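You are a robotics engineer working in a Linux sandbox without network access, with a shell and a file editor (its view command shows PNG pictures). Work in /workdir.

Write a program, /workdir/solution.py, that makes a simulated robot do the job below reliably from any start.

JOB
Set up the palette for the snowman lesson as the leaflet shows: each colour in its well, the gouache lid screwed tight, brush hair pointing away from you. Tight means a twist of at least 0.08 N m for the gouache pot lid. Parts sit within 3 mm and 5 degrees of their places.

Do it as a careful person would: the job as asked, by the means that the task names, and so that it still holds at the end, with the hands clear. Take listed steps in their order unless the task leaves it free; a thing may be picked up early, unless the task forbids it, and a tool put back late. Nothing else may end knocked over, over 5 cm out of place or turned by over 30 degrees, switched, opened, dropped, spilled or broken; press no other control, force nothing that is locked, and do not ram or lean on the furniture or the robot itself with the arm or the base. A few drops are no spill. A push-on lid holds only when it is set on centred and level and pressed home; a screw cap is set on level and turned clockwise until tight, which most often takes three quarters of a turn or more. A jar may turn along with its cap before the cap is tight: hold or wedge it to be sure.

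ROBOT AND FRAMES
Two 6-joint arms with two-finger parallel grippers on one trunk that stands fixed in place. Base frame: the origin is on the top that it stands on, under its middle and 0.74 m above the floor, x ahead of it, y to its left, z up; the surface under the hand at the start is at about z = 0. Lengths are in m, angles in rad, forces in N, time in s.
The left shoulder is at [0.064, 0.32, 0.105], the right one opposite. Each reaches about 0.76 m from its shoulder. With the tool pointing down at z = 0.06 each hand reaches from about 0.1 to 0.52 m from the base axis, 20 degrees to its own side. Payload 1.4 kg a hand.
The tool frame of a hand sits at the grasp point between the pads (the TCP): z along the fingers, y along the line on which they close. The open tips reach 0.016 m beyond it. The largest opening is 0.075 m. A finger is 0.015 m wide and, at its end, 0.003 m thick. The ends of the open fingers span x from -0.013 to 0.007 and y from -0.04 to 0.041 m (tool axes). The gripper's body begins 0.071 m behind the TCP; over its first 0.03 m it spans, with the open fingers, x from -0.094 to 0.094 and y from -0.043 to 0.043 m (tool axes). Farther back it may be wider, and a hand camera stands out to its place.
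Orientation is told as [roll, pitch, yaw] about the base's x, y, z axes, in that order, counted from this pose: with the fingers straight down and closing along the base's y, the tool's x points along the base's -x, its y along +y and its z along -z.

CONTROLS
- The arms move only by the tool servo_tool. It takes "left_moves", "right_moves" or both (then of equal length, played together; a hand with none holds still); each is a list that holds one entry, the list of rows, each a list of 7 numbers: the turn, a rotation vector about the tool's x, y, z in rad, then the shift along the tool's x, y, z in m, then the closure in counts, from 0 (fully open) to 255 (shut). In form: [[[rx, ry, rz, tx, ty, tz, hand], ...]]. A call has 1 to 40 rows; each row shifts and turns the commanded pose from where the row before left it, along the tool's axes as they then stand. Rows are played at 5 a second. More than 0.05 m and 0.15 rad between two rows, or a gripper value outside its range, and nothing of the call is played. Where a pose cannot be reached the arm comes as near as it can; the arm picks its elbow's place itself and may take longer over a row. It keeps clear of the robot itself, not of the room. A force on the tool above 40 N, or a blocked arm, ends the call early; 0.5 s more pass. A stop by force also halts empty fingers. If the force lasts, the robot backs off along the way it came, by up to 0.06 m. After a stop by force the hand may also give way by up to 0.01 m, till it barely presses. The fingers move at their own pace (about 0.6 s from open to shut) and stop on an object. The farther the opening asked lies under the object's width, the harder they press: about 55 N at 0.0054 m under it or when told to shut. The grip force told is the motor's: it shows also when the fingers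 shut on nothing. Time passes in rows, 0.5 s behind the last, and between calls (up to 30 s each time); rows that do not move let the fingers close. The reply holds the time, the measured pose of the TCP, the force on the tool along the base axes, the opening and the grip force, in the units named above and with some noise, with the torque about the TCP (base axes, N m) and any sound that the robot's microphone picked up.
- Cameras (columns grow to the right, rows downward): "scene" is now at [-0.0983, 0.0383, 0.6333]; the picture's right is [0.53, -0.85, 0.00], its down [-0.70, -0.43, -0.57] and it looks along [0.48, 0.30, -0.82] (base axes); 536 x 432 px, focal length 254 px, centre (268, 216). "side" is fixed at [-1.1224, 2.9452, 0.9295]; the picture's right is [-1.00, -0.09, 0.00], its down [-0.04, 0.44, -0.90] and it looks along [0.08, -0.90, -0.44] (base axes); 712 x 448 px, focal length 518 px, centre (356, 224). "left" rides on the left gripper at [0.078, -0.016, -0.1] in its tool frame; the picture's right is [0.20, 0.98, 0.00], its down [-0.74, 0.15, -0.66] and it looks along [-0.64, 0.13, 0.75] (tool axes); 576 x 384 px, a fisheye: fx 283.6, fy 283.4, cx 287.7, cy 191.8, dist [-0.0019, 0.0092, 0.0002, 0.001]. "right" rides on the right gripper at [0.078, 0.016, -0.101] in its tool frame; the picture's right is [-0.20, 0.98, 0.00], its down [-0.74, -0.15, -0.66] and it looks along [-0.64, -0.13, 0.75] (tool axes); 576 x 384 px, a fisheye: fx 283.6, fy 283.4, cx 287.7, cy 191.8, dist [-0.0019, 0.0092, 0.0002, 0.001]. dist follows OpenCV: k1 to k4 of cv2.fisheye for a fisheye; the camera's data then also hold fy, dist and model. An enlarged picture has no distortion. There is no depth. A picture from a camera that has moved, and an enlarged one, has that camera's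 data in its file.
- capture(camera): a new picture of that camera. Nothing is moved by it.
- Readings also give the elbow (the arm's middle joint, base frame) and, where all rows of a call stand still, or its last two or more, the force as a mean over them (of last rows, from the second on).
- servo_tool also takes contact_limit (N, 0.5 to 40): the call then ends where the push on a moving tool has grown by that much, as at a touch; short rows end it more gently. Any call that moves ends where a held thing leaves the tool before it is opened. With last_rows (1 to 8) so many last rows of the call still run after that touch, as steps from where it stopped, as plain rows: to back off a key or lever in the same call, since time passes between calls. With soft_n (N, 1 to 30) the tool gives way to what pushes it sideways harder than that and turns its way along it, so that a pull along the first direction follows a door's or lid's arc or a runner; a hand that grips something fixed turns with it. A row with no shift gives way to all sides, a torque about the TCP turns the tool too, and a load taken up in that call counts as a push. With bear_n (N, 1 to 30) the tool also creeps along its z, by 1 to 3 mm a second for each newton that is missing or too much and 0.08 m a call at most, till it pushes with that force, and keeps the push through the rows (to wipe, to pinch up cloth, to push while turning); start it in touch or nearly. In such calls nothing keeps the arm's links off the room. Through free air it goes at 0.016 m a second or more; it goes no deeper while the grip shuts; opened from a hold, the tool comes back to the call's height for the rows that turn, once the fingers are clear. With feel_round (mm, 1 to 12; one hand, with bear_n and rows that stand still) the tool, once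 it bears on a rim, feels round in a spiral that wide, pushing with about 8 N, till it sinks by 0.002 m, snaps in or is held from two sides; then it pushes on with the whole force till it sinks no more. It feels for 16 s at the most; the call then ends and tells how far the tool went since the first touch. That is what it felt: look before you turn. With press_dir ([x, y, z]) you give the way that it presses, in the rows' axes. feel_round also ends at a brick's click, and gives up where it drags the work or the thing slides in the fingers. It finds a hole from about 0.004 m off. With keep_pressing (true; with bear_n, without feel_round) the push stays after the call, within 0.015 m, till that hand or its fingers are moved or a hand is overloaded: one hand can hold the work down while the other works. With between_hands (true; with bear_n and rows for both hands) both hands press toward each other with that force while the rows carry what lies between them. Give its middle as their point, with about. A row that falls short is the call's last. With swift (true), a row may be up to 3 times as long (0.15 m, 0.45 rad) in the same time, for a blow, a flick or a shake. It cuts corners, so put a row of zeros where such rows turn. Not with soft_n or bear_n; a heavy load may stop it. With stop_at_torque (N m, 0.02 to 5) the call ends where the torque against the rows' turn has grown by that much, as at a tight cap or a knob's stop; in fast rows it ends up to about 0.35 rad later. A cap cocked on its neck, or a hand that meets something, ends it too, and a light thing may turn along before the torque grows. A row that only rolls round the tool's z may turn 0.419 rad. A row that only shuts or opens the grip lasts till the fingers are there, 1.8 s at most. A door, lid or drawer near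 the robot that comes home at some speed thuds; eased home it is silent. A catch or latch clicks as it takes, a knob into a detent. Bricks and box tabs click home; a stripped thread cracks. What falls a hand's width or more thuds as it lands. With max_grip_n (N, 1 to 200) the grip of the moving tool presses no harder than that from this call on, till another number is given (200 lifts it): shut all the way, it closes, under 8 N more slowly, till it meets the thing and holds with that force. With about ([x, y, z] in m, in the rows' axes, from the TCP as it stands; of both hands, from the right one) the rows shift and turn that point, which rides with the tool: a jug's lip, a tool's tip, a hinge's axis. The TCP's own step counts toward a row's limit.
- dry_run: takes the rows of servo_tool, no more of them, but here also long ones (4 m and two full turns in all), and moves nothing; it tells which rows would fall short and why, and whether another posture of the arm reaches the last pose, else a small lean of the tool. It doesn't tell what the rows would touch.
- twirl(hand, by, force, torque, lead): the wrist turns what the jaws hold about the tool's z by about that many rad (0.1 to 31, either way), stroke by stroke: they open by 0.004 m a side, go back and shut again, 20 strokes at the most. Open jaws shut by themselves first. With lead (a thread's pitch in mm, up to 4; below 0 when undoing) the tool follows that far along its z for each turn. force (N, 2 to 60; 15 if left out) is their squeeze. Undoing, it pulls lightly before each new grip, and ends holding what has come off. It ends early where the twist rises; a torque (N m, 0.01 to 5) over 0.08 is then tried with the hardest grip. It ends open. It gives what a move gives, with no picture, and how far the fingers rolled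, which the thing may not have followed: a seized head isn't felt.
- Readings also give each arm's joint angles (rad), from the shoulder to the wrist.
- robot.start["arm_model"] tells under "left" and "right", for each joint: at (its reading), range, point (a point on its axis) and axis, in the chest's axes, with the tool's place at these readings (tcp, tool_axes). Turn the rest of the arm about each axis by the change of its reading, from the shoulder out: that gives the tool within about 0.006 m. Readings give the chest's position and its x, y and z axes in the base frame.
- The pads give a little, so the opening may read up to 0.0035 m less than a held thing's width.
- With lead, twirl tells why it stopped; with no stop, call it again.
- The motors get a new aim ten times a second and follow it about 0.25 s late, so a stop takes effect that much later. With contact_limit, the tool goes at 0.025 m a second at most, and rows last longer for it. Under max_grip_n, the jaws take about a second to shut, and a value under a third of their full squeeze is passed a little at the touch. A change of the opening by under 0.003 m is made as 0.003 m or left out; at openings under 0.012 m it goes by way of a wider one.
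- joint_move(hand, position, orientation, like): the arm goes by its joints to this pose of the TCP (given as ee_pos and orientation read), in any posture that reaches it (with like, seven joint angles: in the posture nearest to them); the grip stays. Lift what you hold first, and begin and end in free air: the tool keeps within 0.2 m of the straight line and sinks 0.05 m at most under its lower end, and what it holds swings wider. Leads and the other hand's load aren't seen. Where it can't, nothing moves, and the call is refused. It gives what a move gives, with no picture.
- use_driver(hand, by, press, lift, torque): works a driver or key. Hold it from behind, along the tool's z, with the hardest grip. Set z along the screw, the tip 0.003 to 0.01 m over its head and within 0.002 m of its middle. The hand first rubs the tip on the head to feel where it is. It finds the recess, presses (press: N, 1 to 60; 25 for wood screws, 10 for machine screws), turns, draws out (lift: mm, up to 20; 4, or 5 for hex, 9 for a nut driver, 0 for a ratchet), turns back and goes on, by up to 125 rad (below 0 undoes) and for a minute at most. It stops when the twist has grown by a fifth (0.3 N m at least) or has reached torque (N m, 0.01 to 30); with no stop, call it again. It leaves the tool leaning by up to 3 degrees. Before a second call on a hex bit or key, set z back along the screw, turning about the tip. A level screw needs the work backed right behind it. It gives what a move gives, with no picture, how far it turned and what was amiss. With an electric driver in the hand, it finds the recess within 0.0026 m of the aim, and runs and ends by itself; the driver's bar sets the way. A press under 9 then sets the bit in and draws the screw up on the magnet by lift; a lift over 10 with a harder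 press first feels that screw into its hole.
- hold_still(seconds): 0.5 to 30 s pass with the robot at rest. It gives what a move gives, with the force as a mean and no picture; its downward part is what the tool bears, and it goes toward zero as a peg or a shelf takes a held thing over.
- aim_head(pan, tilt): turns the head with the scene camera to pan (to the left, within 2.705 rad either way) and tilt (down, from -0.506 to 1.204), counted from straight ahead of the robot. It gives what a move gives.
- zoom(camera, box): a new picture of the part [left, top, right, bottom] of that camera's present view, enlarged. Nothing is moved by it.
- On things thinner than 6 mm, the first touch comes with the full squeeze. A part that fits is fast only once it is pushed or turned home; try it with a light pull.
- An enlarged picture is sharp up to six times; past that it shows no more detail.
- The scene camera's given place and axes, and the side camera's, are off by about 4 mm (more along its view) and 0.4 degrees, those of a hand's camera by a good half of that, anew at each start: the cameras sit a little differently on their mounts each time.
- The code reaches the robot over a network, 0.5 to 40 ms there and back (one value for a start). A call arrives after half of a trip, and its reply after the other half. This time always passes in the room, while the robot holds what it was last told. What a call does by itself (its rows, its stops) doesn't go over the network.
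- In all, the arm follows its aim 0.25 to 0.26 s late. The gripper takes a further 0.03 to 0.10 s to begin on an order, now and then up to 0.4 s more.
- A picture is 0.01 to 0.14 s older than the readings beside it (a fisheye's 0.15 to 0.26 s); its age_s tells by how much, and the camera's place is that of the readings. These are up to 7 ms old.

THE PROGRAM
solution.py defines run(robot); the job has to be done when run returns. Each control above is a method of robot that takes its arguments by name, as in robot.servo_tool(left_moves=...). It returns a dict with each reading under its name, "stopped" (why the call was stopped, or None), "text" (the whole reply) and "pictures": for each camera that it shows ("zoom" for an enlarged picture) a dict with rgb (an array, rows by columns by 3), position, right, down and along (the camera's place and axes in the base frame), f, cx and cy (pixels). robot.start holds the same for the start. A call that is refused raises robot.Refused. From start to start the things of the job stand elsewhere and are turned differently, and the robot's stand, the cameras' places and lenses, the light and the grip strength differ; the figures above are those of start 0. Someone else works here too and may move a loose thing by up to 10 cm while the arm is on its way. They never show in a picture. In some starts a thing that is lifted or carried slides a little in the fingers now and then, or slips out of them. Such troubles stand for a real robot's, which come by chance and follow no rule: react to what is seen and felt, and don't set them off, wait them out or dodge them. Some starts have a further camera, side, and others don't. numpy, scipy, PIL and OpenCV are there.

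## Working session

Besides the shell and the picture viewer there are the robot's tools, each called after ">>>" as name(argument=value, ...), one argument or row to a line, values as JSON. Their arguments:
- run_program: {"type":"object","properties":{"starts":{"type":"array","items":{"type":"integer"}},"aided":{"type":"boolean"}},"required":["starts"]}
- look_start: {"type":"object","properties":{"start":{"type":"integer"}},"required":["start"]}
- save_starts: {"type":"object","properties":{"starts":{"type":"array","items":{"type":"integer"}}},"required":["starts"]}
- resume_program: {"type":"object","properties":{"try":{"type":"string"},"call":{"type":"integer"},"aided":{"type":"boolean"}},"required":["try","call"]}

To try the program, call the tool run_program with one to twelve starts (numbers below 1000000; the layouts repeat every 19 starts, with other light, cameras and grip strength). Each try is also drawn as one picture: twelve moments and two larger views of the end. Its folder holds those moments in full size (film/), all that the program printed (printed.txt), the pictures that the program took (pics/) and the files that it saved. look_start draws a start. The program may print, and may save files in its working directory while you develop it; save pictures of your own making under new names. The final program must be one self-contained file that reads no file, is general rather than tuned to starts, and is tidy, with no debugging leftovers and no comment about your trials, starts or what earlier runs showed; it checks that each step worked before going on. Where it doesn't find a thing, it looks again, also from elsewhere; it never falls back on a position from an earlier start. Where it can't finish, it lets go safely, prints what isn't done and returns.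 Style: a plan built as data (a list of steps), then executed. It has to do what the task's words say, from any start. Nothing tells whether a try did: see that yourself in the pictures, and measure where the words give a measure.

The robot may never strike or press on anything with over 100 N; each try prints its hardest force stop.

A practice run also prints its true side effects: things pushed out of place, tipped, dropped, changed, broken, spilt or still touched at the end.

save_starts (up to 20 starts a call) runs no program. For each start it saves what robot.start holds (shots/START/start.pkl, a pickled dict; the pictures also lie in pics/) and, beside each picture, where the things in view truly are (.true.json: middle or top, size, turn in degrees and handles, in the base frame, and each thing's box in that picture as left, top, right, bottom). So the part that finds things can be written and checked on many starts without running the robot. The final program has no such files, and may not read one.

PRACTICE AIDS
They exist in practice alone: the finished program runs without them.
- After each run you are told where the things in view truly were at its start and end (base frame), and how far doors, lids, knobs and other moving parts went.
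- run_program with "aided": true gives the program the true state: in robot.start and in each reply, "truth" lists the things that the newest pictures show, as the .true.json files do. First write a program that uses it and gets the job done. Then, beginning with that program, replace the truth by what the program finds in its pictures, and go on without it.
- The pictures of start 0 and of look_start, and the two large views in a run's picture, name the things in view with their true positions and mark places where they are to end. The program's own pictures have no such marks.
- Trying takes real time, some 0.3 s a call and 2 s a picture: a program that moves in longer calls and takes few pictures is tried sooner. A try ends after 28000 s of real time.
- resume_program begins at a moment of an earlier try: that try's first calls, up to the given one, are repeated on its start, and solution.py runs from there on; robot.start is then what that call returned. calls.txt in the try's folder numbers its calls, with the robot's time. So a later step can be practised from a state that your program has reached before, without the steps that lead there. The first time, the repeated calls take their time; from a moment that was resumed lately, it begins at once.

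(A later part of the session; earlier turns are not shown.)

View /workdir/v/a.png

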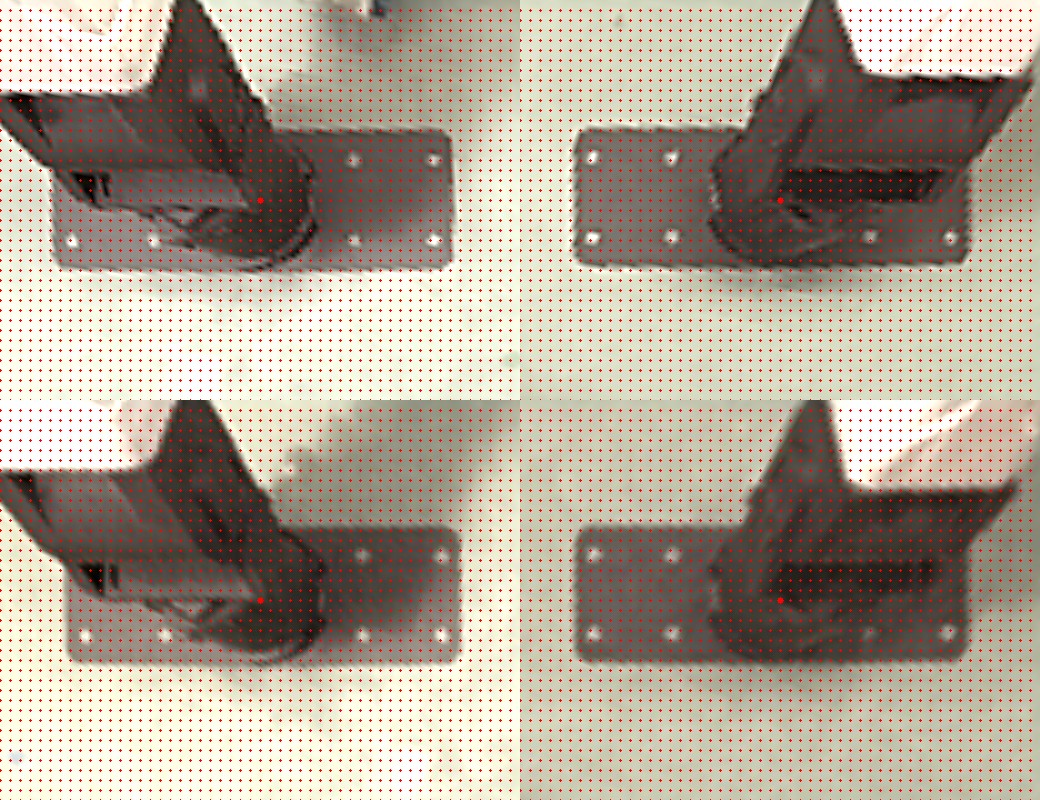

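```bash
cd /workdir && ls && wc -l src/*.py && cat src/a_geometry.py src/b_vision.py
```

```text
__pycache__
build.py
dev.py
devrun.py
devtail.py
dims.py
ed.py
fit.py
lib.py
mont.py
pics
runs
shots
solution.py
src
start0
t1.py
t10.py
t11.py
t12.py
t13.py
t14.py
t15.py
t16.py
t17.py
t18.py
t19.py
t2.py
t20.py
t21.py
t22.py
t23.py
t24.py
t3.py
t4.py
t5.py
t6.py
t7.py
t8.py
t9.py
tr.sh
truth.pkl
v
x1.py
x2.py
x3.py
   99 src/a_geometry.py
  247 src/b_vision.py
  150 src/c_shapes.py
  266 src/d_arm.py
  128 src/e_desk.py
  137 src/f_finding.py
   65 src/g_motion.py
  211 src/h_grasps.py
  473 src/i_job.py
 1776 total
"""Sets up the watercolour palette as the leaflet shows.

The head camera surveys the desk; the hand cameras then fit edge models of the
palette and of each part, which steers every grasp and every insertion.
Poses are 4 x 4 matrices in the base frame, lengths are in m, angles in rad.
"""
import copy
import functools
import itertools
from collections import namedtuple

import cv2
import numpy as np
from numpy.lib.stride_tricks import sliding_window_view
from numpy.linalg import inv, norm
from scipy.optimize import least_squares, linear_sum_assignment
from scipy.spatial.transform import Rotation

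# ---------------------------------------------------------------- geometry

X, Y, Z = np.eye(3)
FINGERS_DOWN = np.diag([-1.0, 1.0, -1.0])
MM = 0.001
DEG = np.pi / 180


class Trouble(Exception):
    """A step did not work out."""


def rot(vector):
    return cv2.Rodrigues(np.asarray(vector, float))[0]


def rotvec(matrix):
    return Rotation.from_matrix(matrix[:3, :3]).as_rotvec()


def grid(*axes):
    return np.stack(np.meshgrid(*axes, indexing="ij"), -1).reshape(-1, len(axes))


def pose(position=(0, 0, 0), matrix=np.eye(3)):
    result = np.eye(4)
    result[:3, :3], result[:3, 3] = matrix, position
    return result


def turned(vector):
    return pose(matrix=rot(vector))


def twist(six):
    return pose(six[:3], rot(six[3:]))


def untwist(frame):
    return np.r_[frame[:3, 3], rotvec(frame)]


def apply(frame, points):
    return np.asarray(points, float) @ frame[:3, :3].T + frame[:3, 3]


def raised(frame, height):
    return pose(height * Z) @ frame


def wrap(angle):
    return (angle + np.pi) % (2 * np.pi) - np.pi


def unit(vectors):
    return vectors / (norm(vectors, axis=-1, keepdims=True) + 1e-12)


def tilt_of(frame):
    return np.arccos(np.clip(frame[2, 2], -1, 1))


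def yaw_of(frame):
    return np.arctan2(frame[1, 0] - frame[0, 1], frame[0, 0] + frame[1, 1])


def gap(first, second):
    """Distance and angle between two poses."""
    return norm(first[:3, 3] - second[:3, 3]), norm(rotvec(first[:3, :3].T @ second[:3, :3]))


def between(first, second, share):
    turn = rotvec(first[:3, :3].T @ second[:3, :3])
    return pose(first[:3, 3] + share * (second[:3, 3] - first[:3, 3]), first[:3, :3] @ rot(share * turn))


def rigid(columns):
    left, _, right = np.linalg.svd(np.array(columns, float).T)
    return left @ right


# ------------------------------------------------------------------ pictures

BORDER = 120
UNSEEN = 80


def sample(image, pixels):
    flat = pixels.reshape(-1, pixels.shape[-2], 2).astype(np.float32)
    values = cv2.remap(image, flat[..., 0], flat[..., 1], cv2.INTER_LINEAR, borderMode=cv2.BORDER_REPLICATE)
    return values.reshape(pixels.shape[:-1] + image.shape[2:])


class View:
    """A picture with its camera; frame is the camera's pose."""

    def __init__(self, picture):
        self.rgb = picture["rgb"]
        self.image = cv2.GaussianBlur(self.rgb.astype(np.float32), (0, 0), 0.7)
        self.size = np.array(self.rgb.shape[1::-1])
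        self.focal = np.array([picture["f"], picture.get("fy", picture["f"])])
        self.centre = np.array([picture["cx"], picture["cy"]])
        self.dist = np.array(picture["dist"]) if picture.get("model") == "fisheye" else None
        self.frame = pose(picture["position"], rigid([picture["right"], picture["down"], picture["along"]]))
        self.hidden = np.zeros(self.rgb.shape[:2], np.uint8)
        self.spread = {}
        self.white = None

    def bend(self, angle):
        return np.polyval([*self.dist[::-1], 1], angle * angle)

    def pixels(self, local):
        if self.dist is None:
            return local[..., :2] / np.maximum(local[..., 2:], 1e-3) * self.focal + self.centre
        radius = norm(local[..., :2], axis=-1, keepdims=True) + 1e-12
        angle = np.minimum(np.arctan2(radius, local[..., 2:]), 1.6)
        return local[..., :2] * (angle * self.bend(angle) / radius) * self.focal + self.centre

    def project(self, points):
        return self.pixels(apply(inv(self.frame), points))

    def on_level(self, pixels, height):
        """Where the rays through these pixels meet a level plane."""
        flat = (np.asarray(pixels, float) - self.centre) / self.focal
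        radius = norm(flat, axis=-1, keepdims=True) + 1e-12
        angle = np.arctan(radius) if self.dist is None else radius / self.bend(radius / self.bend(radius))
        rays = np.concatenate([flat / radius * np.sin(angle), np.cos(angle)], -1) @ self.frame[:3, :3].T
        return self.frame[:3, 3] + rays * (height - self.frame[2, 3]) / np.minimum(rays[..., 2:], -0.02)

    def shows(self, pixels):
        inside = ((pixels > 4) & (pixels < self.size - 5)).all(-1)
        if self.dist is not None:
            inside &= norm((pixels - self.centre) / self.focal, axis=-1) < 1.0
        index = np.clip(pixels, 0, self.size - 1).astype(int)
        return inside & (self.hidden[index[..., 1], index[..., 0]] == 0)

    def scale(self, point):
        """Pixels for each metre at this point."""
        local = apply(inv(self.frame), point)
        return self.focal[0] / max(local[2] if self.dist is None else norm(local), 0.03)

    def box(self, point, radius, aspect):
        """The part of the picture round this point, for an enlargement."""
        half = np.minimum(radius * self.scale(point) * np.array([aspect, 1]), self.size / 2 - 1)
        middle = np.clip(self.project(point), half, self.size - 1 - half)
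        return [int(value) for value in (*(middle - half), *(middle + half))]

    def outline(self, points):
        return cv2.convexHull(np.clip(self.project(points), -2000, 2000).astype(np.int32))

    def hide(self, points, rim=5):
        """Marks what lies behind the hull of these points as not seen."""
        hull = self.outline(points)
        cv2.fillConvexPoly(self.hidden, hull, 1)
        cv2.polylines(self.hidden, [hull], True, 1, rim)

    def without(self, hulls):
        """The same picture with these hulls hidden as well."""
        view = copy.copy(self)
        view.hidden = self.hidden.copy()
        for points in hulls:
            if apply(inv(self.frame), points)[:, 2].min() > 0.01:
                view.hide(points)
        return view

    def edge_maps(self, reach):
        """Edge strength for 16 directions and then for 8 unsigned ones, spread over some pixels."""
        if reach not in self.spread:
            image = cv2.GaussianBlur(self.image, (0, 0), 0.7)
            level = image.mean(2, keepdims=True) + 30
            across, along = (cv2.Sobel(image, -1, *order, scale=0.25) / level for order in ((1, 0), (0, 1)))
            maps = np.zeros((24,) + image.shape[:2], np.float32)
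            whole = norm(across, axis=2) ** 2 + norm(along, axis=2) ** 2 + 1e-6
            for k in range(8):
                slope = -across * np.float32(np.cos(k * np.pi / 8)) - along * np.float32(np.sin(k * np.pi / 8))
                power = norm(slope, axis=2) ** 2
                maps[16 + k] = np.clip(np.sqrt(power / 3) / 0.06 - 0.15, 0, 1) * (power / whole) ** 4
                falling = slope.sum(2) > 0
                maps[k], maps[k + 8] = maps[16 + k] * falling, maps[16 + k] * ~falling
            disc = cv2.getStructuringElement(cv2.MORPH_ELLIPSE, (2 * reach + 1,) * 2)
            maps = np.stack([cv2.GaussianBlur(cv2.dilate(m, disc), (0, 0), 0.4 * reach)
                             for m in (255 * maps).astype(np.uint8)])
            maps[:, self.hidden > 0] = UNSEEN
            self.spread[reach] = np.pad(maps, ((0, 0), (BORDER, BORDER), (BORDER, BORDER)), constant_values=UNSEEN)
        return self.spread[reach]


# -------------------------------------------------------------- edge fitting
# An edge model is an array of samples, each of four vectors: the point, the
# edge's direction, the way to its darker side (zero if either side may be the
# darker one) and the normal of the face that it lies on (zero if always seen).

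NOWHERE = np.zeros(3)
Fit = namedtuple("Fit", "frame score seen covariance")


def line(start, end, dark=NOWHERE, face=NOWHERE, step=2.5 * MM):
    start, end = np.array(start, float), np.array(end, float)
    count = max(2, int(norm(end - start) / step))
    shares = (np.arange(count)[:, None] + 0.5) / count
    return np.stack(np.broadcast_arrays(start + shares * (end - start), unit(end - start), dark, face), 1)


def rectangle(centre, first, second, outward, face=NOWHERE, corner=0.0, step=2.5 * MM):
    """A rectangle with these half sides; outward is 1 if it is darker outside, -1 if inside."""
    sides = []
    for half, other in ((first, second), (-first, second), (second, first), (-second, first)):
        run = other - corner * unit(other)
        sides.append(line(centre + half - run, centre + half + run, outward * unit(half), face, step))
    return np.concatenate(sides)


def circle(centre, radius, outward, face=NOWHERE, count=36):
    angles = np.arange(count)[:, None] * 2 * np.pi / count
    spokes = np.cos(angles) * X + np.sin(angles) * Y
    return np.stack(np.broadcast_arrays(centre + radius * spokes, np.cross(Z, spokes), outward * spokes, face), 1)


def cylinder_sides(eye, radius, bottom, top, outward):
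    """The outline of an upright cylinder's wall as seen from the eye, with its foot."""
    distance = norm(eye[:2])
    foot = circle(bottom * Z, radius, outward)
    foot[:, 3] = unit(foot[:, 0] * [1, 1, 0])
    parts = [foot]
    if distance > 1.05 * radius:
        for sign in (1, -1):
            spoke = rot(sign * np.arccos(radius / distance) * Z) @ (eye * [1, 1, 0] / distance)
            parts.append(line(radius * spoke + bottom * Z, radius * spoke + top * Z, outward * spoke))
    return np.concatenate(parts)


def facing(edges, eye):
    slant = (unit(eye - edges[:, 0]) * edges[:, 3]).sum(1)
    return edges[(slant > 0.2) | ~edges[:, 3].any(1)]


def imaged(view, model, frame):
    """The samples that face the camera, their pixels and their image normals, which point to the dark side."""
    local = inv(view.frame) @ frame
    eye = -local[:3, 3] @ local[:3, :3]
    edges = facing(model(eye), eye)
    points = apply(local, edges[:, 0])
    pixels = view.pixels(points)
    run, dark = (view.pixels(points + 1e-4 * edges[:, k] @ local[:3, :3].T) - pixels for k in (1, 2))
    normals = unit(run)[:, ::-1] * [-1, 1]
    normals[(normals * dark).sum(1) < 0] *= -1
    pixels[points[:, 2] < 0.02] = -1e4
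    return edges, pixels, normals


def find_edges(view, edges, pixels, normals, reach):
    """Each sample's offset along its normal to a clear edge nearby, and that edge's strength."""
    steps = np.arange(-reach - 1.5, reach + 1.6, 0.5)
    spots = pixels[:, None] + steps[:, None] * normals[:, None]
    sideways = normals[:, None, ::-1] * [-1, 1]
    profile = sum(sample(view.image, spots + k * sideways) for k in (-1.5, 0, 1.5)) / 3
    drop = profile[:, :-4] - profile[:, 4:]
    strength = np.sqrt((drop ** 2).mean(2))
    allowed = (drop.sum(2) > 0) | ~edges[:, 2].any(1)[:, None]
    before, here, after = strength[:, :-2], strength[:, 1:-1], strength[:, 2:]
    contrast = here / (profile[:, 3:-3].mean(2) + 30)
    peaks = (here >= before) & (here > after) & allowed[:, 1:-1] & (contrast > 0.018)
    rating = peaks * np.sqrt(np.minimum(contrast, 0.15)) * np.exp(-0.5 * (steps[3:-3] / (0.6 * reach)) ** 2)
    best = np.arange(len(pixels)), rating.argmax(1)
    shift = 0.25 * (before[best] - after[best]) / np.minimum(before[best] - 2 * here[best] + after[best], -1e-9)
    found = rating[best] > 0
    return (steps[3:-3][best[1]] + shift) * found, contrast[best] * found


def refine(views, model, frame, prior, spread, reaches=(6, 4, 3, 2, 2)):
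    """Moves the model onto the pictures' edges; spread is the prior's doubt along and about its own axes."""
    stiffness = 1 / np.asarray(spread) ** 2
    for reach in reaches:
        targets, seen = [], 0.0
        for view in views:
            edges, pixels, normals = imaged(view, model, frame)
            shown = view.shows(pixels)
            edges, pixels, normals = edges[shown], pixels[shown], normals[shown]
            if len(edges) > 5:
                seen = max(seen, shown.mean())
                offsets, contrast = find_edges(view, edges, pixels, normals, reach)
                targets.append((view, edges[:, 0], pixels + offsets[:, None] * normals, normals, contrast))
        if not targets:
            return Fit(frame, 0.0, 0.0, np.diag(1 / stiffness))
        trust = np.minimum(np.concatenate([target[4] for target in targets]) / 0.06, 1)

        def misses(trial):
            return np.concatenate([((view.project(apply(trial, points)) - aims) * normals).sum(1)
                                   for view, points, aims, normals, _ in targets])

        miss = misses(frame)
        slopes = np.stack([(misses(frame @ twist(1e-5 * axis)) - miss) / 1e-5 for axis in np.eye(6)], 1)
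        change, away = np.zeros(6), untwist(inv(prior) @ frame)
        for width in (0.6 * reach, 0.4 * reach, 0.3 * reach):
            weights = trust / (1 + ((miss + slopes @ change) / width) ** 2) ** 2 / (2 * width) ** 2
            information = slopes.T @ (slopes * weights[:, None]) + np.diag(stiffness)
            change = -np.linalg.solve(information, slopes.T @ (weights * miss) + stiffness * away)
        frame = frame @ twist(change)
    agreement = trust * np.exp(-0.5 * (misses(frame) / 0.8) ** 2)
    return Fit(frame, agreement.mean(), seen, inv(information))


def scan(view, model, frames, radius, peaks=1):
    """Slides the model, in each of these poses, over the picture; gives scores and poses, the best first."""
    scale = view.scale(frames[0][:3, 3])
    reach = int(np.clip(round(1.2 * MM * scale), 2, 5))
    span = min(int(radius * scale / reach) + 1, (BORDER - 30) // reach)
    windows = sliding_window_view(view.edge_maps(reach), (2 * span * reach + 1,) * 2, (1, 2))[..., ::reach, ::reach]
    matches = []
    for frame in frames:
        edges, pixels, normals = imaged(view, model, frame)
        some = slice(None, None, 1 + len(edges) // 100)
        bins = np.round(np.arctan2(normals[some, 1], normals[some, 0]) * 8 / np.pi).astype(int) % 16
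        bins = np.where(edges[some, 2].any(1), bins, 16 + bins % 8)
        corners = np.round(pixels[some]).astype(int) + BORDER - span * reach
        inside = ((corners >= 0) & (corners < windows.shape[2:0:-1])).all(1)
        if inside.sum() < 10:
            continue
        total = windows[bins[inside], corners[inside, 1], corners[inside, 0]].sum(0, dtype=np.float32)
        scores = (total + UNSEEN * (~inside).sum()) / (255 * len(inside))
        for _ in range(peaks):
            row, column = np.unravel_index(scores.argmax(), scores.shape)
            pixel = view.project(frame[:3, 3]) + reach * (np.array([column, row]) - span)
            matches.append((scores[row, column], pose(view.on_level(pixel, frame[2, 3]), frame[:3, :3])))
            cv2.circle(scores, (int(column), int(row)), int(0.02 * scale / reach), 0, -1)
    return sorted(matches, key=lambda match: -match[0])
```

```bash
cd /workdir && cat src/c_shapes.py src/d_arm.py
```

```text
# -------------------------------------------------------------------- shapes
# The palette's frame lies in the middle of its top face, x away from the robot.
# A part's frame lies in the middle of its underside.

BOARD_TOP, PALETTE_TOP, WELL_DEPTH, POST_TOP = 0.009, 0.023, 0.009, 0.023
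PALETTE_HALF = np.array([0.1, 0.195])
PAN_WELLS = ([(x, 0.085) for x in (0.072, 0.024, -0.024, -0.072)]
             + [(x, y) for x in (0.072, -0.072) for y in (0.030, -0.014, -0.058, -0.102)])
DISH_WELL, POT_WELL, DIPPER_WELL = (0, -0.036), (-0.055, -0.157), (0.050, -0.157)
SIDES = (X, Y, -X, -Y)

PALETTE_EDGES = np.concatenate(
    [rectangle(NOWHERE, PALETTE_HALF[0] * X, PALETTE_HALF[1] * Y, 1, step=5 * MM),
     rectangle(np.r_[DISH_WELL, 0], 0.0288 * X, 0.0758 * Y, -1, corner=2 * MM, step=4 * MM),
     rectangle(np.r_[POT_WELL, 0], 0.0188 * X, 0.0188 * Y, -1, corner=2 * MM, step=3 * MM),
     circle(np.r_[DIPPER_WELL, 0], 0.0258, -1, count=48)]
    + [rectangle(np.r_[well, 0], 0.0178 * X, 0.0178 * Y, -1, corner=2 * MM, step=3.5 * MM) for well in PAN_WELLS])


def palette_edges(eye):
    return PALETTE_EDGES


def near_sides(eye, half):
    return tuple(bool(eye @ side > abs(side[:2]) @ half) for side in SIDES)


def along(side, offset, height, length, dark, face=NOWHERE):
    """A level edge on one side of a box."""
    middle, run = offset * side + height * Z, length * np.cross(Z, side)
    return line(middle - run, middle + run, dark, face)


def label(side, offset, half_width, bottom, top):
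    return rectangle(offset * side + (bottom + top) / 2 * Z, half_width * np.cross(Z, side), (top - bottom) / 2 * Z,
                     -1, side, 1 * MM)


@functools.lru_cache(None)
def pan_aspect(nears, open_side, underside):
    parts = []
    for side, near in zip(SIDES, nears):
        if near:
            parts.append(label(side, 0.017, 0.0137, 0.0081, 0.0199))
        if near != underside:
            parts.append(along(side, 0.0161, 0, 0.013, side, side * near))
        if open_side:
            parts.append(along(side, 0.0157, 0.022, 0.013, -side))
        if near != open_side:
            parts.append(along(side, 0.017, 0.022, 0.013, NOWHERE))
    return np.concatenate(parts)


def pan_edges(eye):
    return pan_aspect(near_sides(eye, (0.016, 0.016)), bool(eye[2] - 0.022 > 0.15 * norm(eye)), bool(eye[2] < 0))


@functools.lru_cache(None)
def pot_aspect(nears):
    return np.concatenate([circle(0.0455 * Z, 0.0139, 0)]
                          + [label(side, 0.018, 0.0158, 0.002, 0.0252) if near else along(side, 0.0179, 0.0305, 0.015, side)
                             for side, near in zip(SIDES, nears)])


def pot_edges(eye):
    edges = np.concatenate([pot_aspect(near_sides(eye, (0.018, 0.018))), cylinder_sides(eye, 0.014, 0.036, 0.045, 0)[36:]])
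    sight = eye - edges[:, 0]
    nearest = np.clip(-(edges[:, 0, :2] * sight[:, :2]).sum(1) / (sight[:, :2] ** 2).sum(1), 0, 1)
    passing = edges[:, 0] + nearest[:, None] * sight
    behind_neck = (norm(passing[:, :2], axis=1) < 0.0145) & (passing[:, 2] < 0.052) & (edges[:, 0, 2] < 0.032)
    return edges[~behind_neck]


def lid_edges(eye):
    top, face = circle(LID_HEIGHT * Z, LID_RADIUS, -1, count=48), circle(LID_HEIGHT * Z, LID_RADIUS - 0.5 * MM, 0)
    towards = unit(eye * [1, 1, 0])
    return np.concatenate([cylinder_sides(eye, LID_RADIUS, 0, LID_HEIGHT, -1), top[top[:, 0] @ towards < 0.002],
                           face[face[:, 0] @ towards > 0.004]])


def dipper_edges(eye):
    return np.concatenate([circle(0.046 * Z, 0.0219, -1, count=48), circle(0.046 * Z, 0.025, 0, count=48),
                           cylinder_sides(eye, 0.0249, 0, 0.044, 0)])


@functools.lru_cache(None)
def dish_aspect(nears):
    parts = []
    for side, near, (offset, length) in zip(SIDES, nears, ((0.0748, 0.022), (0.028, 0.068)) * 2):
        parts += [along(side, offset, 0.021, length, side),
                  along(side, offset - 0.0025, 0.021, length, -side * (not near))]
        if near:
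            parts.append(along(side, offset - 0.0014, 0, length, side, side))
    return np.concatenate(parts)


def dish_edges(eye):
    return dish_aspect(near_sides(eye, (0.075, 0.028)))


@functools.lru_cache(None)
def wash_brush_aspect(nears):
    end = 0.001 if nears[2] else 0.0085
    parts = [line([-0.0996, -0.005, end], [-0.0996, 0.005, end], step=1.2 * MM)]
    parts += [line([x, -0.013, 0.009], [x, 0.013, 0.009], dark) for x, dark in ((0.0603, NOWHERE), (0.0703, -X))]
    for side, near in ((1, nears[1]), (-1, nears[3])):
        corners = np.array([[-0.097, 0.007], [0.006, 0.007], [0.036, 0.015], [0.06, 0.015]]) * [1, side]
        corners = np.c_[corners, [0.0005 if near else 0.0085] * 4]
        parts += [line(start, end, step=3 * MM) for start, end in zip(corners, corners[1:])]
    return np.concatenate(parts)


def wash_brush_edges(eye):
    return wash_brush_aspect(near_sides(eye, (0.1, 0.007)))


def round_brush_edges(eye):
    towards = unit((eye - 0.006 * Z) * [0, 1, 1])
    across = np.cross(X, towards)
    parts = []
    for side in (across, -across):
        for start, end in (((-0.095, 0.0031), (-0.074, 0.006)), ((-0.074, 0.006), (0.04, 0.006)),
                           ((0.07, 0.0055), (0.081, 0.0056)), ((0.085, 0.0048), (0.095, 0.0008))):
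            parts.append(line(*(x * X + 0.006 * Z + radius * side for x, radius in (start, end)), step=3 * MM))
    for x, radius, dark in ((-0.095, 0.0031, NOWHERE), (0.04, 0.006, -X), (0.0685, 0.0052, X)):
        middle = x * X + 0.006 * Z + 0.9 * radius * towards * (-1 if x < 0 and eye[0] < x else 1)
        parts.append(line(middle - 0.6 * radius * across, middle + 0.6 * radius * across, dark, step=0.8 * MM))
    return np.concatenate(parts)


# half: half length and half width. rounding: the corners' radius. period: the least turn after which it looks the
# same (0: any). pinch: where the pads take it. width: what lies between them. swatch: points that show its colour.
Kind = namedtuple("Kind", "edges half height rounding period pinch width swatch")
LID_RADIUS, LID_HEIGHT = 0.0172, 0.0135
SPOTS = grid(*[np.linspace(-0.009, 0.009, 5)] * 2, (0,))
PAN = Kind(pan_edges, (0.017, 0.017), 0.022, 0.003, np.pi / 2, 0.0195 * Z, 0.034, SPOTS + 0.02 * Z)
POT = Kind(pot_edges, (0.018, 0.018), 0.046, 0.003, np.pi / 2, 0.024 * Z, 0.036, 0.8 * SPOTS + 0.046 * Z)
LID = Kind(lid_edges, (LID_RADIUS,) * 2, LID_HEIGHT, LID_RADIUS, 0, 0.011 * Z, 2 * LID_RADIUS, SPOTS + LID_HEIGHT * Z)
DIPPER = Kind(dipper_edges, (0.025, 0.025), 0.046, 0.025, 0, 0.036 * Z, 0.05, SPOTS + 0.046 * Z)
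DISH = Kind(dish_edges, (0.075, 0.028), 0.021, 0.006, np.pi, 0.0195 * Z, 0.056, SPOTS + [-0.028, 0, 0.003])
WASH_BRUSH = Kind(wash_brush_edges, (0.1, 0.015), 0.009, 0.005, 2 * np.pi, np.array([-0.033, 0, 0.0075]), 0.014,
                  SPOTS * [4, 0.3, 0] + 0.009 * Z)
ROUND_BRUSH = Kind(round_brush_edges, (0.096, 0.006), 0.012, 0.005, 2 * np.pi, np.array([-0.033, 0, 0.0085]), 0.012,
                   SPOTS * [4, 0.2, 0] + [-0.02, 0, 0.006])


def middle_of(kind, frame):
    return apply(frame, kind.height / 2 * Z)


# ---------------------------------------------------------------------- arms

JOINTS = [0, 1, 3, 4, 5, 6]
WIDEST = 0.075
FINGER_OUTLINE = MM * np.array([[-42.3, 0, -36], [-6.6, 0, 14.9], [6.5, 0, 14.8], [6.5, 2.6, 14.8],
                                [8.1, 6.4, -14.2], [8.3, 19, -45]])
FINGER_SECTIONS = MM * np.array([[15, -7, 7, 2.6], [-14, -27, 8, 6.4], [-45, -49, 9, 19], [-62, -88, 10, 24]])
ARM_DOUBT = np.r_[DEG * np.array([1, 1.5, 2, 3, 2.5, 3.5]), 5 * MM, 5 * MM, 1.5 * MM]
SCATTER = np.repeat([1.2 * MM, 0.4 * DEG], 3)


def finger_edges(opening):
    parts = []
    for side in (1, -1):
        corners = (FINGER_OUTLINE + opening / 2 * Y) * [1, side, 1]
        darks = (side * Y, side * Y - 0.3 * Z, -Z, -side * Y, -side * Y)
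        for start, end, dark, step in zip(corners, corners[1:], darks, (2.5, 1.2, 1, 2, 2)):
            parts.append(line(start, end, dark, step=step * MM))
    edges = np.concatenate(parts)
    return lambda eye: edges


def finger_points(opening, side):
    """Points on one finger; a section gives its level, its back, its front and its thickness."""
    levels = MM * np.array([15, 10, 5, 0, -7, -14, -25, -35, -45, -62])
    back, front, thick = (np.interp(-levels, -FINGER_SECTIONS[:, 0], FINGER_SECTIONS[:, k]) for k in (1, 2, 3))
    return np.array([[x, side * (opening / 2 + y), level] for level, start, end, outer in zip(levels, back, front, thick)
                     for x in np.linspace(start, end, 4) for y in (0, outer)])


HAND_BODY = np.concatenate([grid(np.linspace(-0.094, 0.008, 5), (-0.044, 0, 0.044), (-0.071, -0.1, -0.13)),
                            grid((0.04, 0.065, 0.094), (-0.032, 0, 0.032), (-0.088, -0.13)),
                            grid((0.112,), (-0.032, 0, 0.032), (-0.105, -0.13))])


class Chain:
    """Forward and inverse kinematics of one arm."""

    def __init__(self, start, side):
        model = start["arm_model"][side]
        chest = pose(start["chest position"], rigid(start["chest axes"]))
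        self.rest, self.limits = np.array(model["at"])[JOINTS], np.array(model["range"])[JOINTS]
        self.points = apply(chest, np.array(model["point"])[JOINTS])
        self.axes = unit(np.array(model["axis"])[JOINTS] @ chest[:3, :3].T)
        self.tool = chest @ pose(model["tcp"], rigid(model["tool_axes"]))
        self.base = self.points[0] * [1, 1, 0]
        self.heading = np.arctan2(-self.axes[1, 0], self.axes[1, 1])
        outward = rot(self.heading * Z) @ X
        wrist = self.points[5] + self.axes[5] * ((self.points[4] - self.points[5]) @ self.axes[5])
        planar = [complex(point[2], (point - self.base) @ outward) for point in (*self.points[1:4], wrist)]
        self.shoulder, self.links = planar[0], np.diff(planar)
        self.wrist = apply(inv(self.tool), wrist)
        self.signs = np.sign([self.axes[0, 2], 1, 1, 1, self.axes[4] @ outward, self.axes[5] @ self.tool[:3, 2]])
        self.wrist_rest = self.wrist_angles(self.tool, self.heading)

    @staticmethod
    def wrist_angles(frame, heading):
        across, closing, along = (rot(-heading * Z) @ frame[:3, :3]).T
        pitch = np.arctan2(along[0], along[2])
        hinge = np.array([np.cos(pitch), 0, -np.sin(pitch)])
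        return np.array([pitch, np.arcsin(np.clip(along[1], -1, 1)), np.arctan2(-hinge @ closing, hinge @ across)])

    def motions(self, joints):
        """How each link has moved from its rest pose."""
        turns = [rot(axis * change) for axis, change in zip(self.axes, joints - self.rest)]
        return list(itertools.accumulate((pose(point - turn @ point, turn) for point, turn in zip(self.points, turns)),
                                         np.matmul))

    def forward(self, joints):
        return self.motions(joints)[-1] @ self.tool

    def skeleton(self, joints):
        """Shoulder, elbow, end of the forearm and wrist."""
        motions = self.motions(joints)
        return np.array([apply(motions[k], self.points[k]) for k in (1, 2, 3)]
                        + [apply(motions[-1] @ self.tool, self.wrist)])

    def inverse(self, frame):
        wrist = apply(frame, self.wrist) - self.base
        heading = np.arctan2(wrist[1], wrist[0])
        angles = self.wrist_angles(frame, heading)
        span = complex(wrist[2], norm(wrist[:2])) - abs(self.links[2]) * np.exp(1j * angles[0]) - self.shoulder
        upper, lower = np.abs(self.links[:2])
        cosine = (abs(span) ** 2 - upper ** 2 - lower ** 2) / (2 * upper * lower)
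        if abs(cosine) > 1:
            return None
        bend = np.arccos(cosine)
        rise = np.angle(span) - np.arctan2(lower * np.sin(bend), upper + lower * cosine)
        angles -= self.wrist_rest
        pitches = [0, rise - np.angle(self.links[0]), rise + bend - np.angle(self.links[1]), angles[0]]
        joints = self.rest + self.signs * np.r_[heading - self.heading, np.diff(pitches), angles[1:]]
        middle = self.limits.mean(1)
        return middle + wrap(joints - middle)


class Arm:
    """One arm with its camera. It takes and gives true poses; the readings' errors are learned on the way."""

    def __init__(self, robot, side):
        self.robot, self.side = robot, side
        self.sign = 1 if side == "left" else -1
        self.chain = Chain(robot.start, side)
        self.errors = np.zeros(9)
        self.sightings = []
        self.closure = 0
        self.load = None
        self.hold = None
        self.note(robot.start)
        self.aim = self.reading
        self.lens = View(robot.start["pictures"][side])
        self.stated_mount = inv(self.reading) @ self.lens.frame
        self.mount_error = np.eye(4)
        self.white = None

    def note(self, reply):
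        turn = Rotation.from_euler("xyz", reply[self.side + "_orientation"]).as_matrix()
        self.reading = pose(reply[self.side + "_ee_pos"], turn @ FINGERS_DOWN)
        self.opening = reply[self.side + "_width"]
        self.reply = reply
        self.joints = self.chain.inverse(self.reading)
        if self.joints is None:
            self.joints = np.array(reply[self.side + "_joint angles"])[JOINTS]

    def forward(self, joints, errors=None):
        errors = self.errors if errors is None else errors
        return pose(errors[6:]) @ self.chain.forward(joints + errors[:6])

    @property
    def tool(self):
        return self.forward(self.joints)

    def solve(self, frame, margin=0.04):
        """The joint readings at which the tool truly has this pose, or None."""
        joints = self.chain.inverse(pose(-self.errors[6:]) @ frame)
        if joints is None:
            return None
        joints = joints - self.errors[:6]
        low, high = self.chain.limits.T
        inside = (joints > low + margin) & (joints < high - margin)
        return joints if inside.all() and joints[2] > 6 * margin else None

    def learn(self, seen, covariance, palette):
        """Fits the joints' offsets and the base's shift to all poses in which the hand has seen the palette."""
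        lever = np.zeros((6, 6))
        lever[:3, :3] = lever[3:, 3:] = seen[:3, :3]
        lever[:3, 3:] = np.cross(seen[:3, 3], seen[:3, :3].T).T
        doubt = lever @ covariance @ lever.T + np.diag(np.repeat([1 * MM, 0.3 * DEG], 3) ** 2)
        self.sightings.append((self.joints, palette @ inv(seen), np.linalg.cholesky(inv(doubt)).T))

        def misses(errors):
            return np.concatenate([errors / ARM_DOUBT] + [weight @ untwist(inv(self.forward(joints, errors)) @ tool)
                                                          for joints, tool, weight in self.sightings])

        self.errors = least_squares(misses, self.errors, x_scale=ARM_DOUBT, loss="soft_l1", f_scale=2, max_nfev=8).x

    def rows(self, path):
        aims = [self.aim] + [self.chain.forward(joints) for joints in path]
        steps = [untwist(inv(first) @ second) for first, second in zip(aims, aims[1:])]
        return [[*map(float, step[3:]), *map(float, step[:3]), self.closure] for step in steps]

    def play(self, rows, **options):
        """Plays rows; gives why they ended early, or None."""
        for first in range(0, len(rows), 40):
            batch = rows[first:first + 40]
            self.note(self.robot.servo_tool(**{self.side + "_moves": [batch]}, **options))
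            reason = self.reply["stopped"] or ("out of reach" if "out of reach" in self.reply["text"] else None)
            if reason:
                self.aim = self.reading
                return reason
            for row in batch:
                self.aim = self.aim @ twist(np.r_[row[3:6], row[:3]])
        return None

    def still(self, count):
        return [[0] * 6 + [self.closure]] * count

    def paced(self, path, speed):
        """Cuts a path of joint angles into rows that speed up and slow down gently."""
        start = self.chain.inverse(self.aim)
        path = np.array([self.joints if start is None else start] + list(path))
        frames = [self.chain.forward(joints) for joints in path]
        lengths = [max(shift / 0.042, turn / 0.125, np.abs(change).max() / 0.2) + 1e-6
                   for (shift, turn), change in zip(map(gap, frames, frames[1:]), np.diff(path, axis=0))]
        marks = np.r_[0, np.cumsum(lengths)] / speed
        for count in itertools.count(1):
            pace = np.minimum(0.4 * np.minimum(np.arange(count), np.arange(count)[::-1]) + 0.4, 1)
            if pace.sum() >= marks[-1]:
                stops = np.cumsum(pace) * marks[-1] / pace.sum()
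                return self.rows(np.stack([np.interp(stops, marks, column) for column in path.T], 1))

    def follow(self, path, speed=1.0, **options):
        """Goes along a path. A steady lag is allowed for from then on; the scatter of single moves is averaged."""
        reason = self.play(self.paced(path, speed) + self.still(1), **options)
        lag = untwist(inv(self.aim) @ self.reading)
        self.aim = self.aim @ twist(lag - 0.65 * np.clip(lag, -SCATTER, SCATTER))
        return reason

    def straight(self, *frames, start=None):
        """Joint angles along straight lines through these poses, or None."""
        path = []
        for first, second in zip((self.tool if start is None else start,) + frames, frames):
            shift, turn = gap(first, second)
            count = 1 + int(max(shift / 0.012, turn / 0.08))
            path += [self.solve(between(first, second, (k + 1) / count), 0.005) for k in range(count)]
        return None if any(joints is None for joints in path) else path

    def slide(self, *frames, speed=0.5, **options):
        path = self.straight(*frames)
        if path is None:
            raise Trouble("the %s arm does not reach there" % self.side)
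        return self.follow(path, speed, **options)

    def open_to(self, opening):
        self.closure = int(round(255 * np.clip(1 - opening / WIDEST, 0, 1)))

    def body(self, joints, opening):
        """Points on the fingers, the hand and the arm, each with the room that it needs."""
        tool = self.forward(joints)
        bones = self.chain.skeleton(joints + self.errors[:6]) + self.errors[6:]
        fingers = np.concatenate([finger_points(opening, side) for side in (1, -1)])
        links = np.concatenate([np.linspace(bones[1], bones[2], 7), np.linspace(bones[2], bones[3], 3)])
        points = np.concatenate([apply(tool, fingers), apply(tool, HAND_BODY), links])
        room = np.r_[np.interp(-fingers[:, 2], (0, 0.06), (0, 0.004)), [0.008] * len(HAND_BODY), [0.055] * len(links)]
        return points, room

    def balls(self):
        """The arm as it stands, roughly, as centres and radii."""
        bones = self.chain.skeleton(self.joints)
        chain = np.concatenate([[self.chain.base + 0.04 * Z], np.linspace(bones[0], bones[1], 7),
                                np.linspace(bones[1], bones[2], 7)[1:], bones[3:]])
        hand = apply(self.tool, [[-0.044, 0, -0.1], [-0.044, 0, -0.06], [0, 0, -0.015], [0.08, 0, -0.11]])
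        return list(zip([*chain, *hand], [0.035] * 7 + [0.05] * 8 + [0.06, 0.07, 0.04, 0.035]))

    def mounted(self, picture):
        view = View(picture)
        view.frame = self.tool @ self.mount_error @ inv(self.reading) @ view.frame
        view.white = self.white
        return view

    def look(self, target=None, radius=None):
        """A picture in which the hand itself counts as not seen."""
        view = self.picture(target, radius)
        for side in (1, -1):
            view.hide(apply(self.tool, finger_points(self.opening, side)))
        view.hide(apply(self.tool, grid((-0.094, 0.012), (-0.06, 0.06), (-0.062, -0.08))))
        return view

    def picture(self, target=None, radius=None):
        """A picture from the hand's camera; enlarged round the target, if there is one."""
        if target is not None:
            self.lens.frame = self.tool @ self.mount_error @ self.stated_mount
            return self.mounted(self.robot.zoom(camera=self.side, box=self.lens.box(target, radius, 1))["pictures"]["zoom"])
        return self.mounted(self.robot.capture(camera=self.side)["pictures"][self.side])

    def find_fingers(self):
        """Finds how the camera sits on its mount from where it sees the open fingers."""
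        views, model = [self.picture(), self.picture(self.tool[:3, 3], 0.055)], finger_edges(self.opening)
        doubt = [3 * MM] * 3 + [0.25 * DEG] * 3
        starts = [refine(views[:1], model, self.tool @ pose(shift * self.stated_mount[:3, 2]), self.tool, doubt,
                         (12, 8, 5, 3, 2)) for shift in (-4 * MM, 0, 4 * MM)]
        fit = refine(views, model, max(starts, key=lambda fit: fit.score).frame, self.tool, doubt, (4, 3, 2, 2))
        if fit.score > 0.5:
            self.mount_error = inv(fit.frame) @ self.tool @ self.mount_error
        return fit.score > 0.5
```

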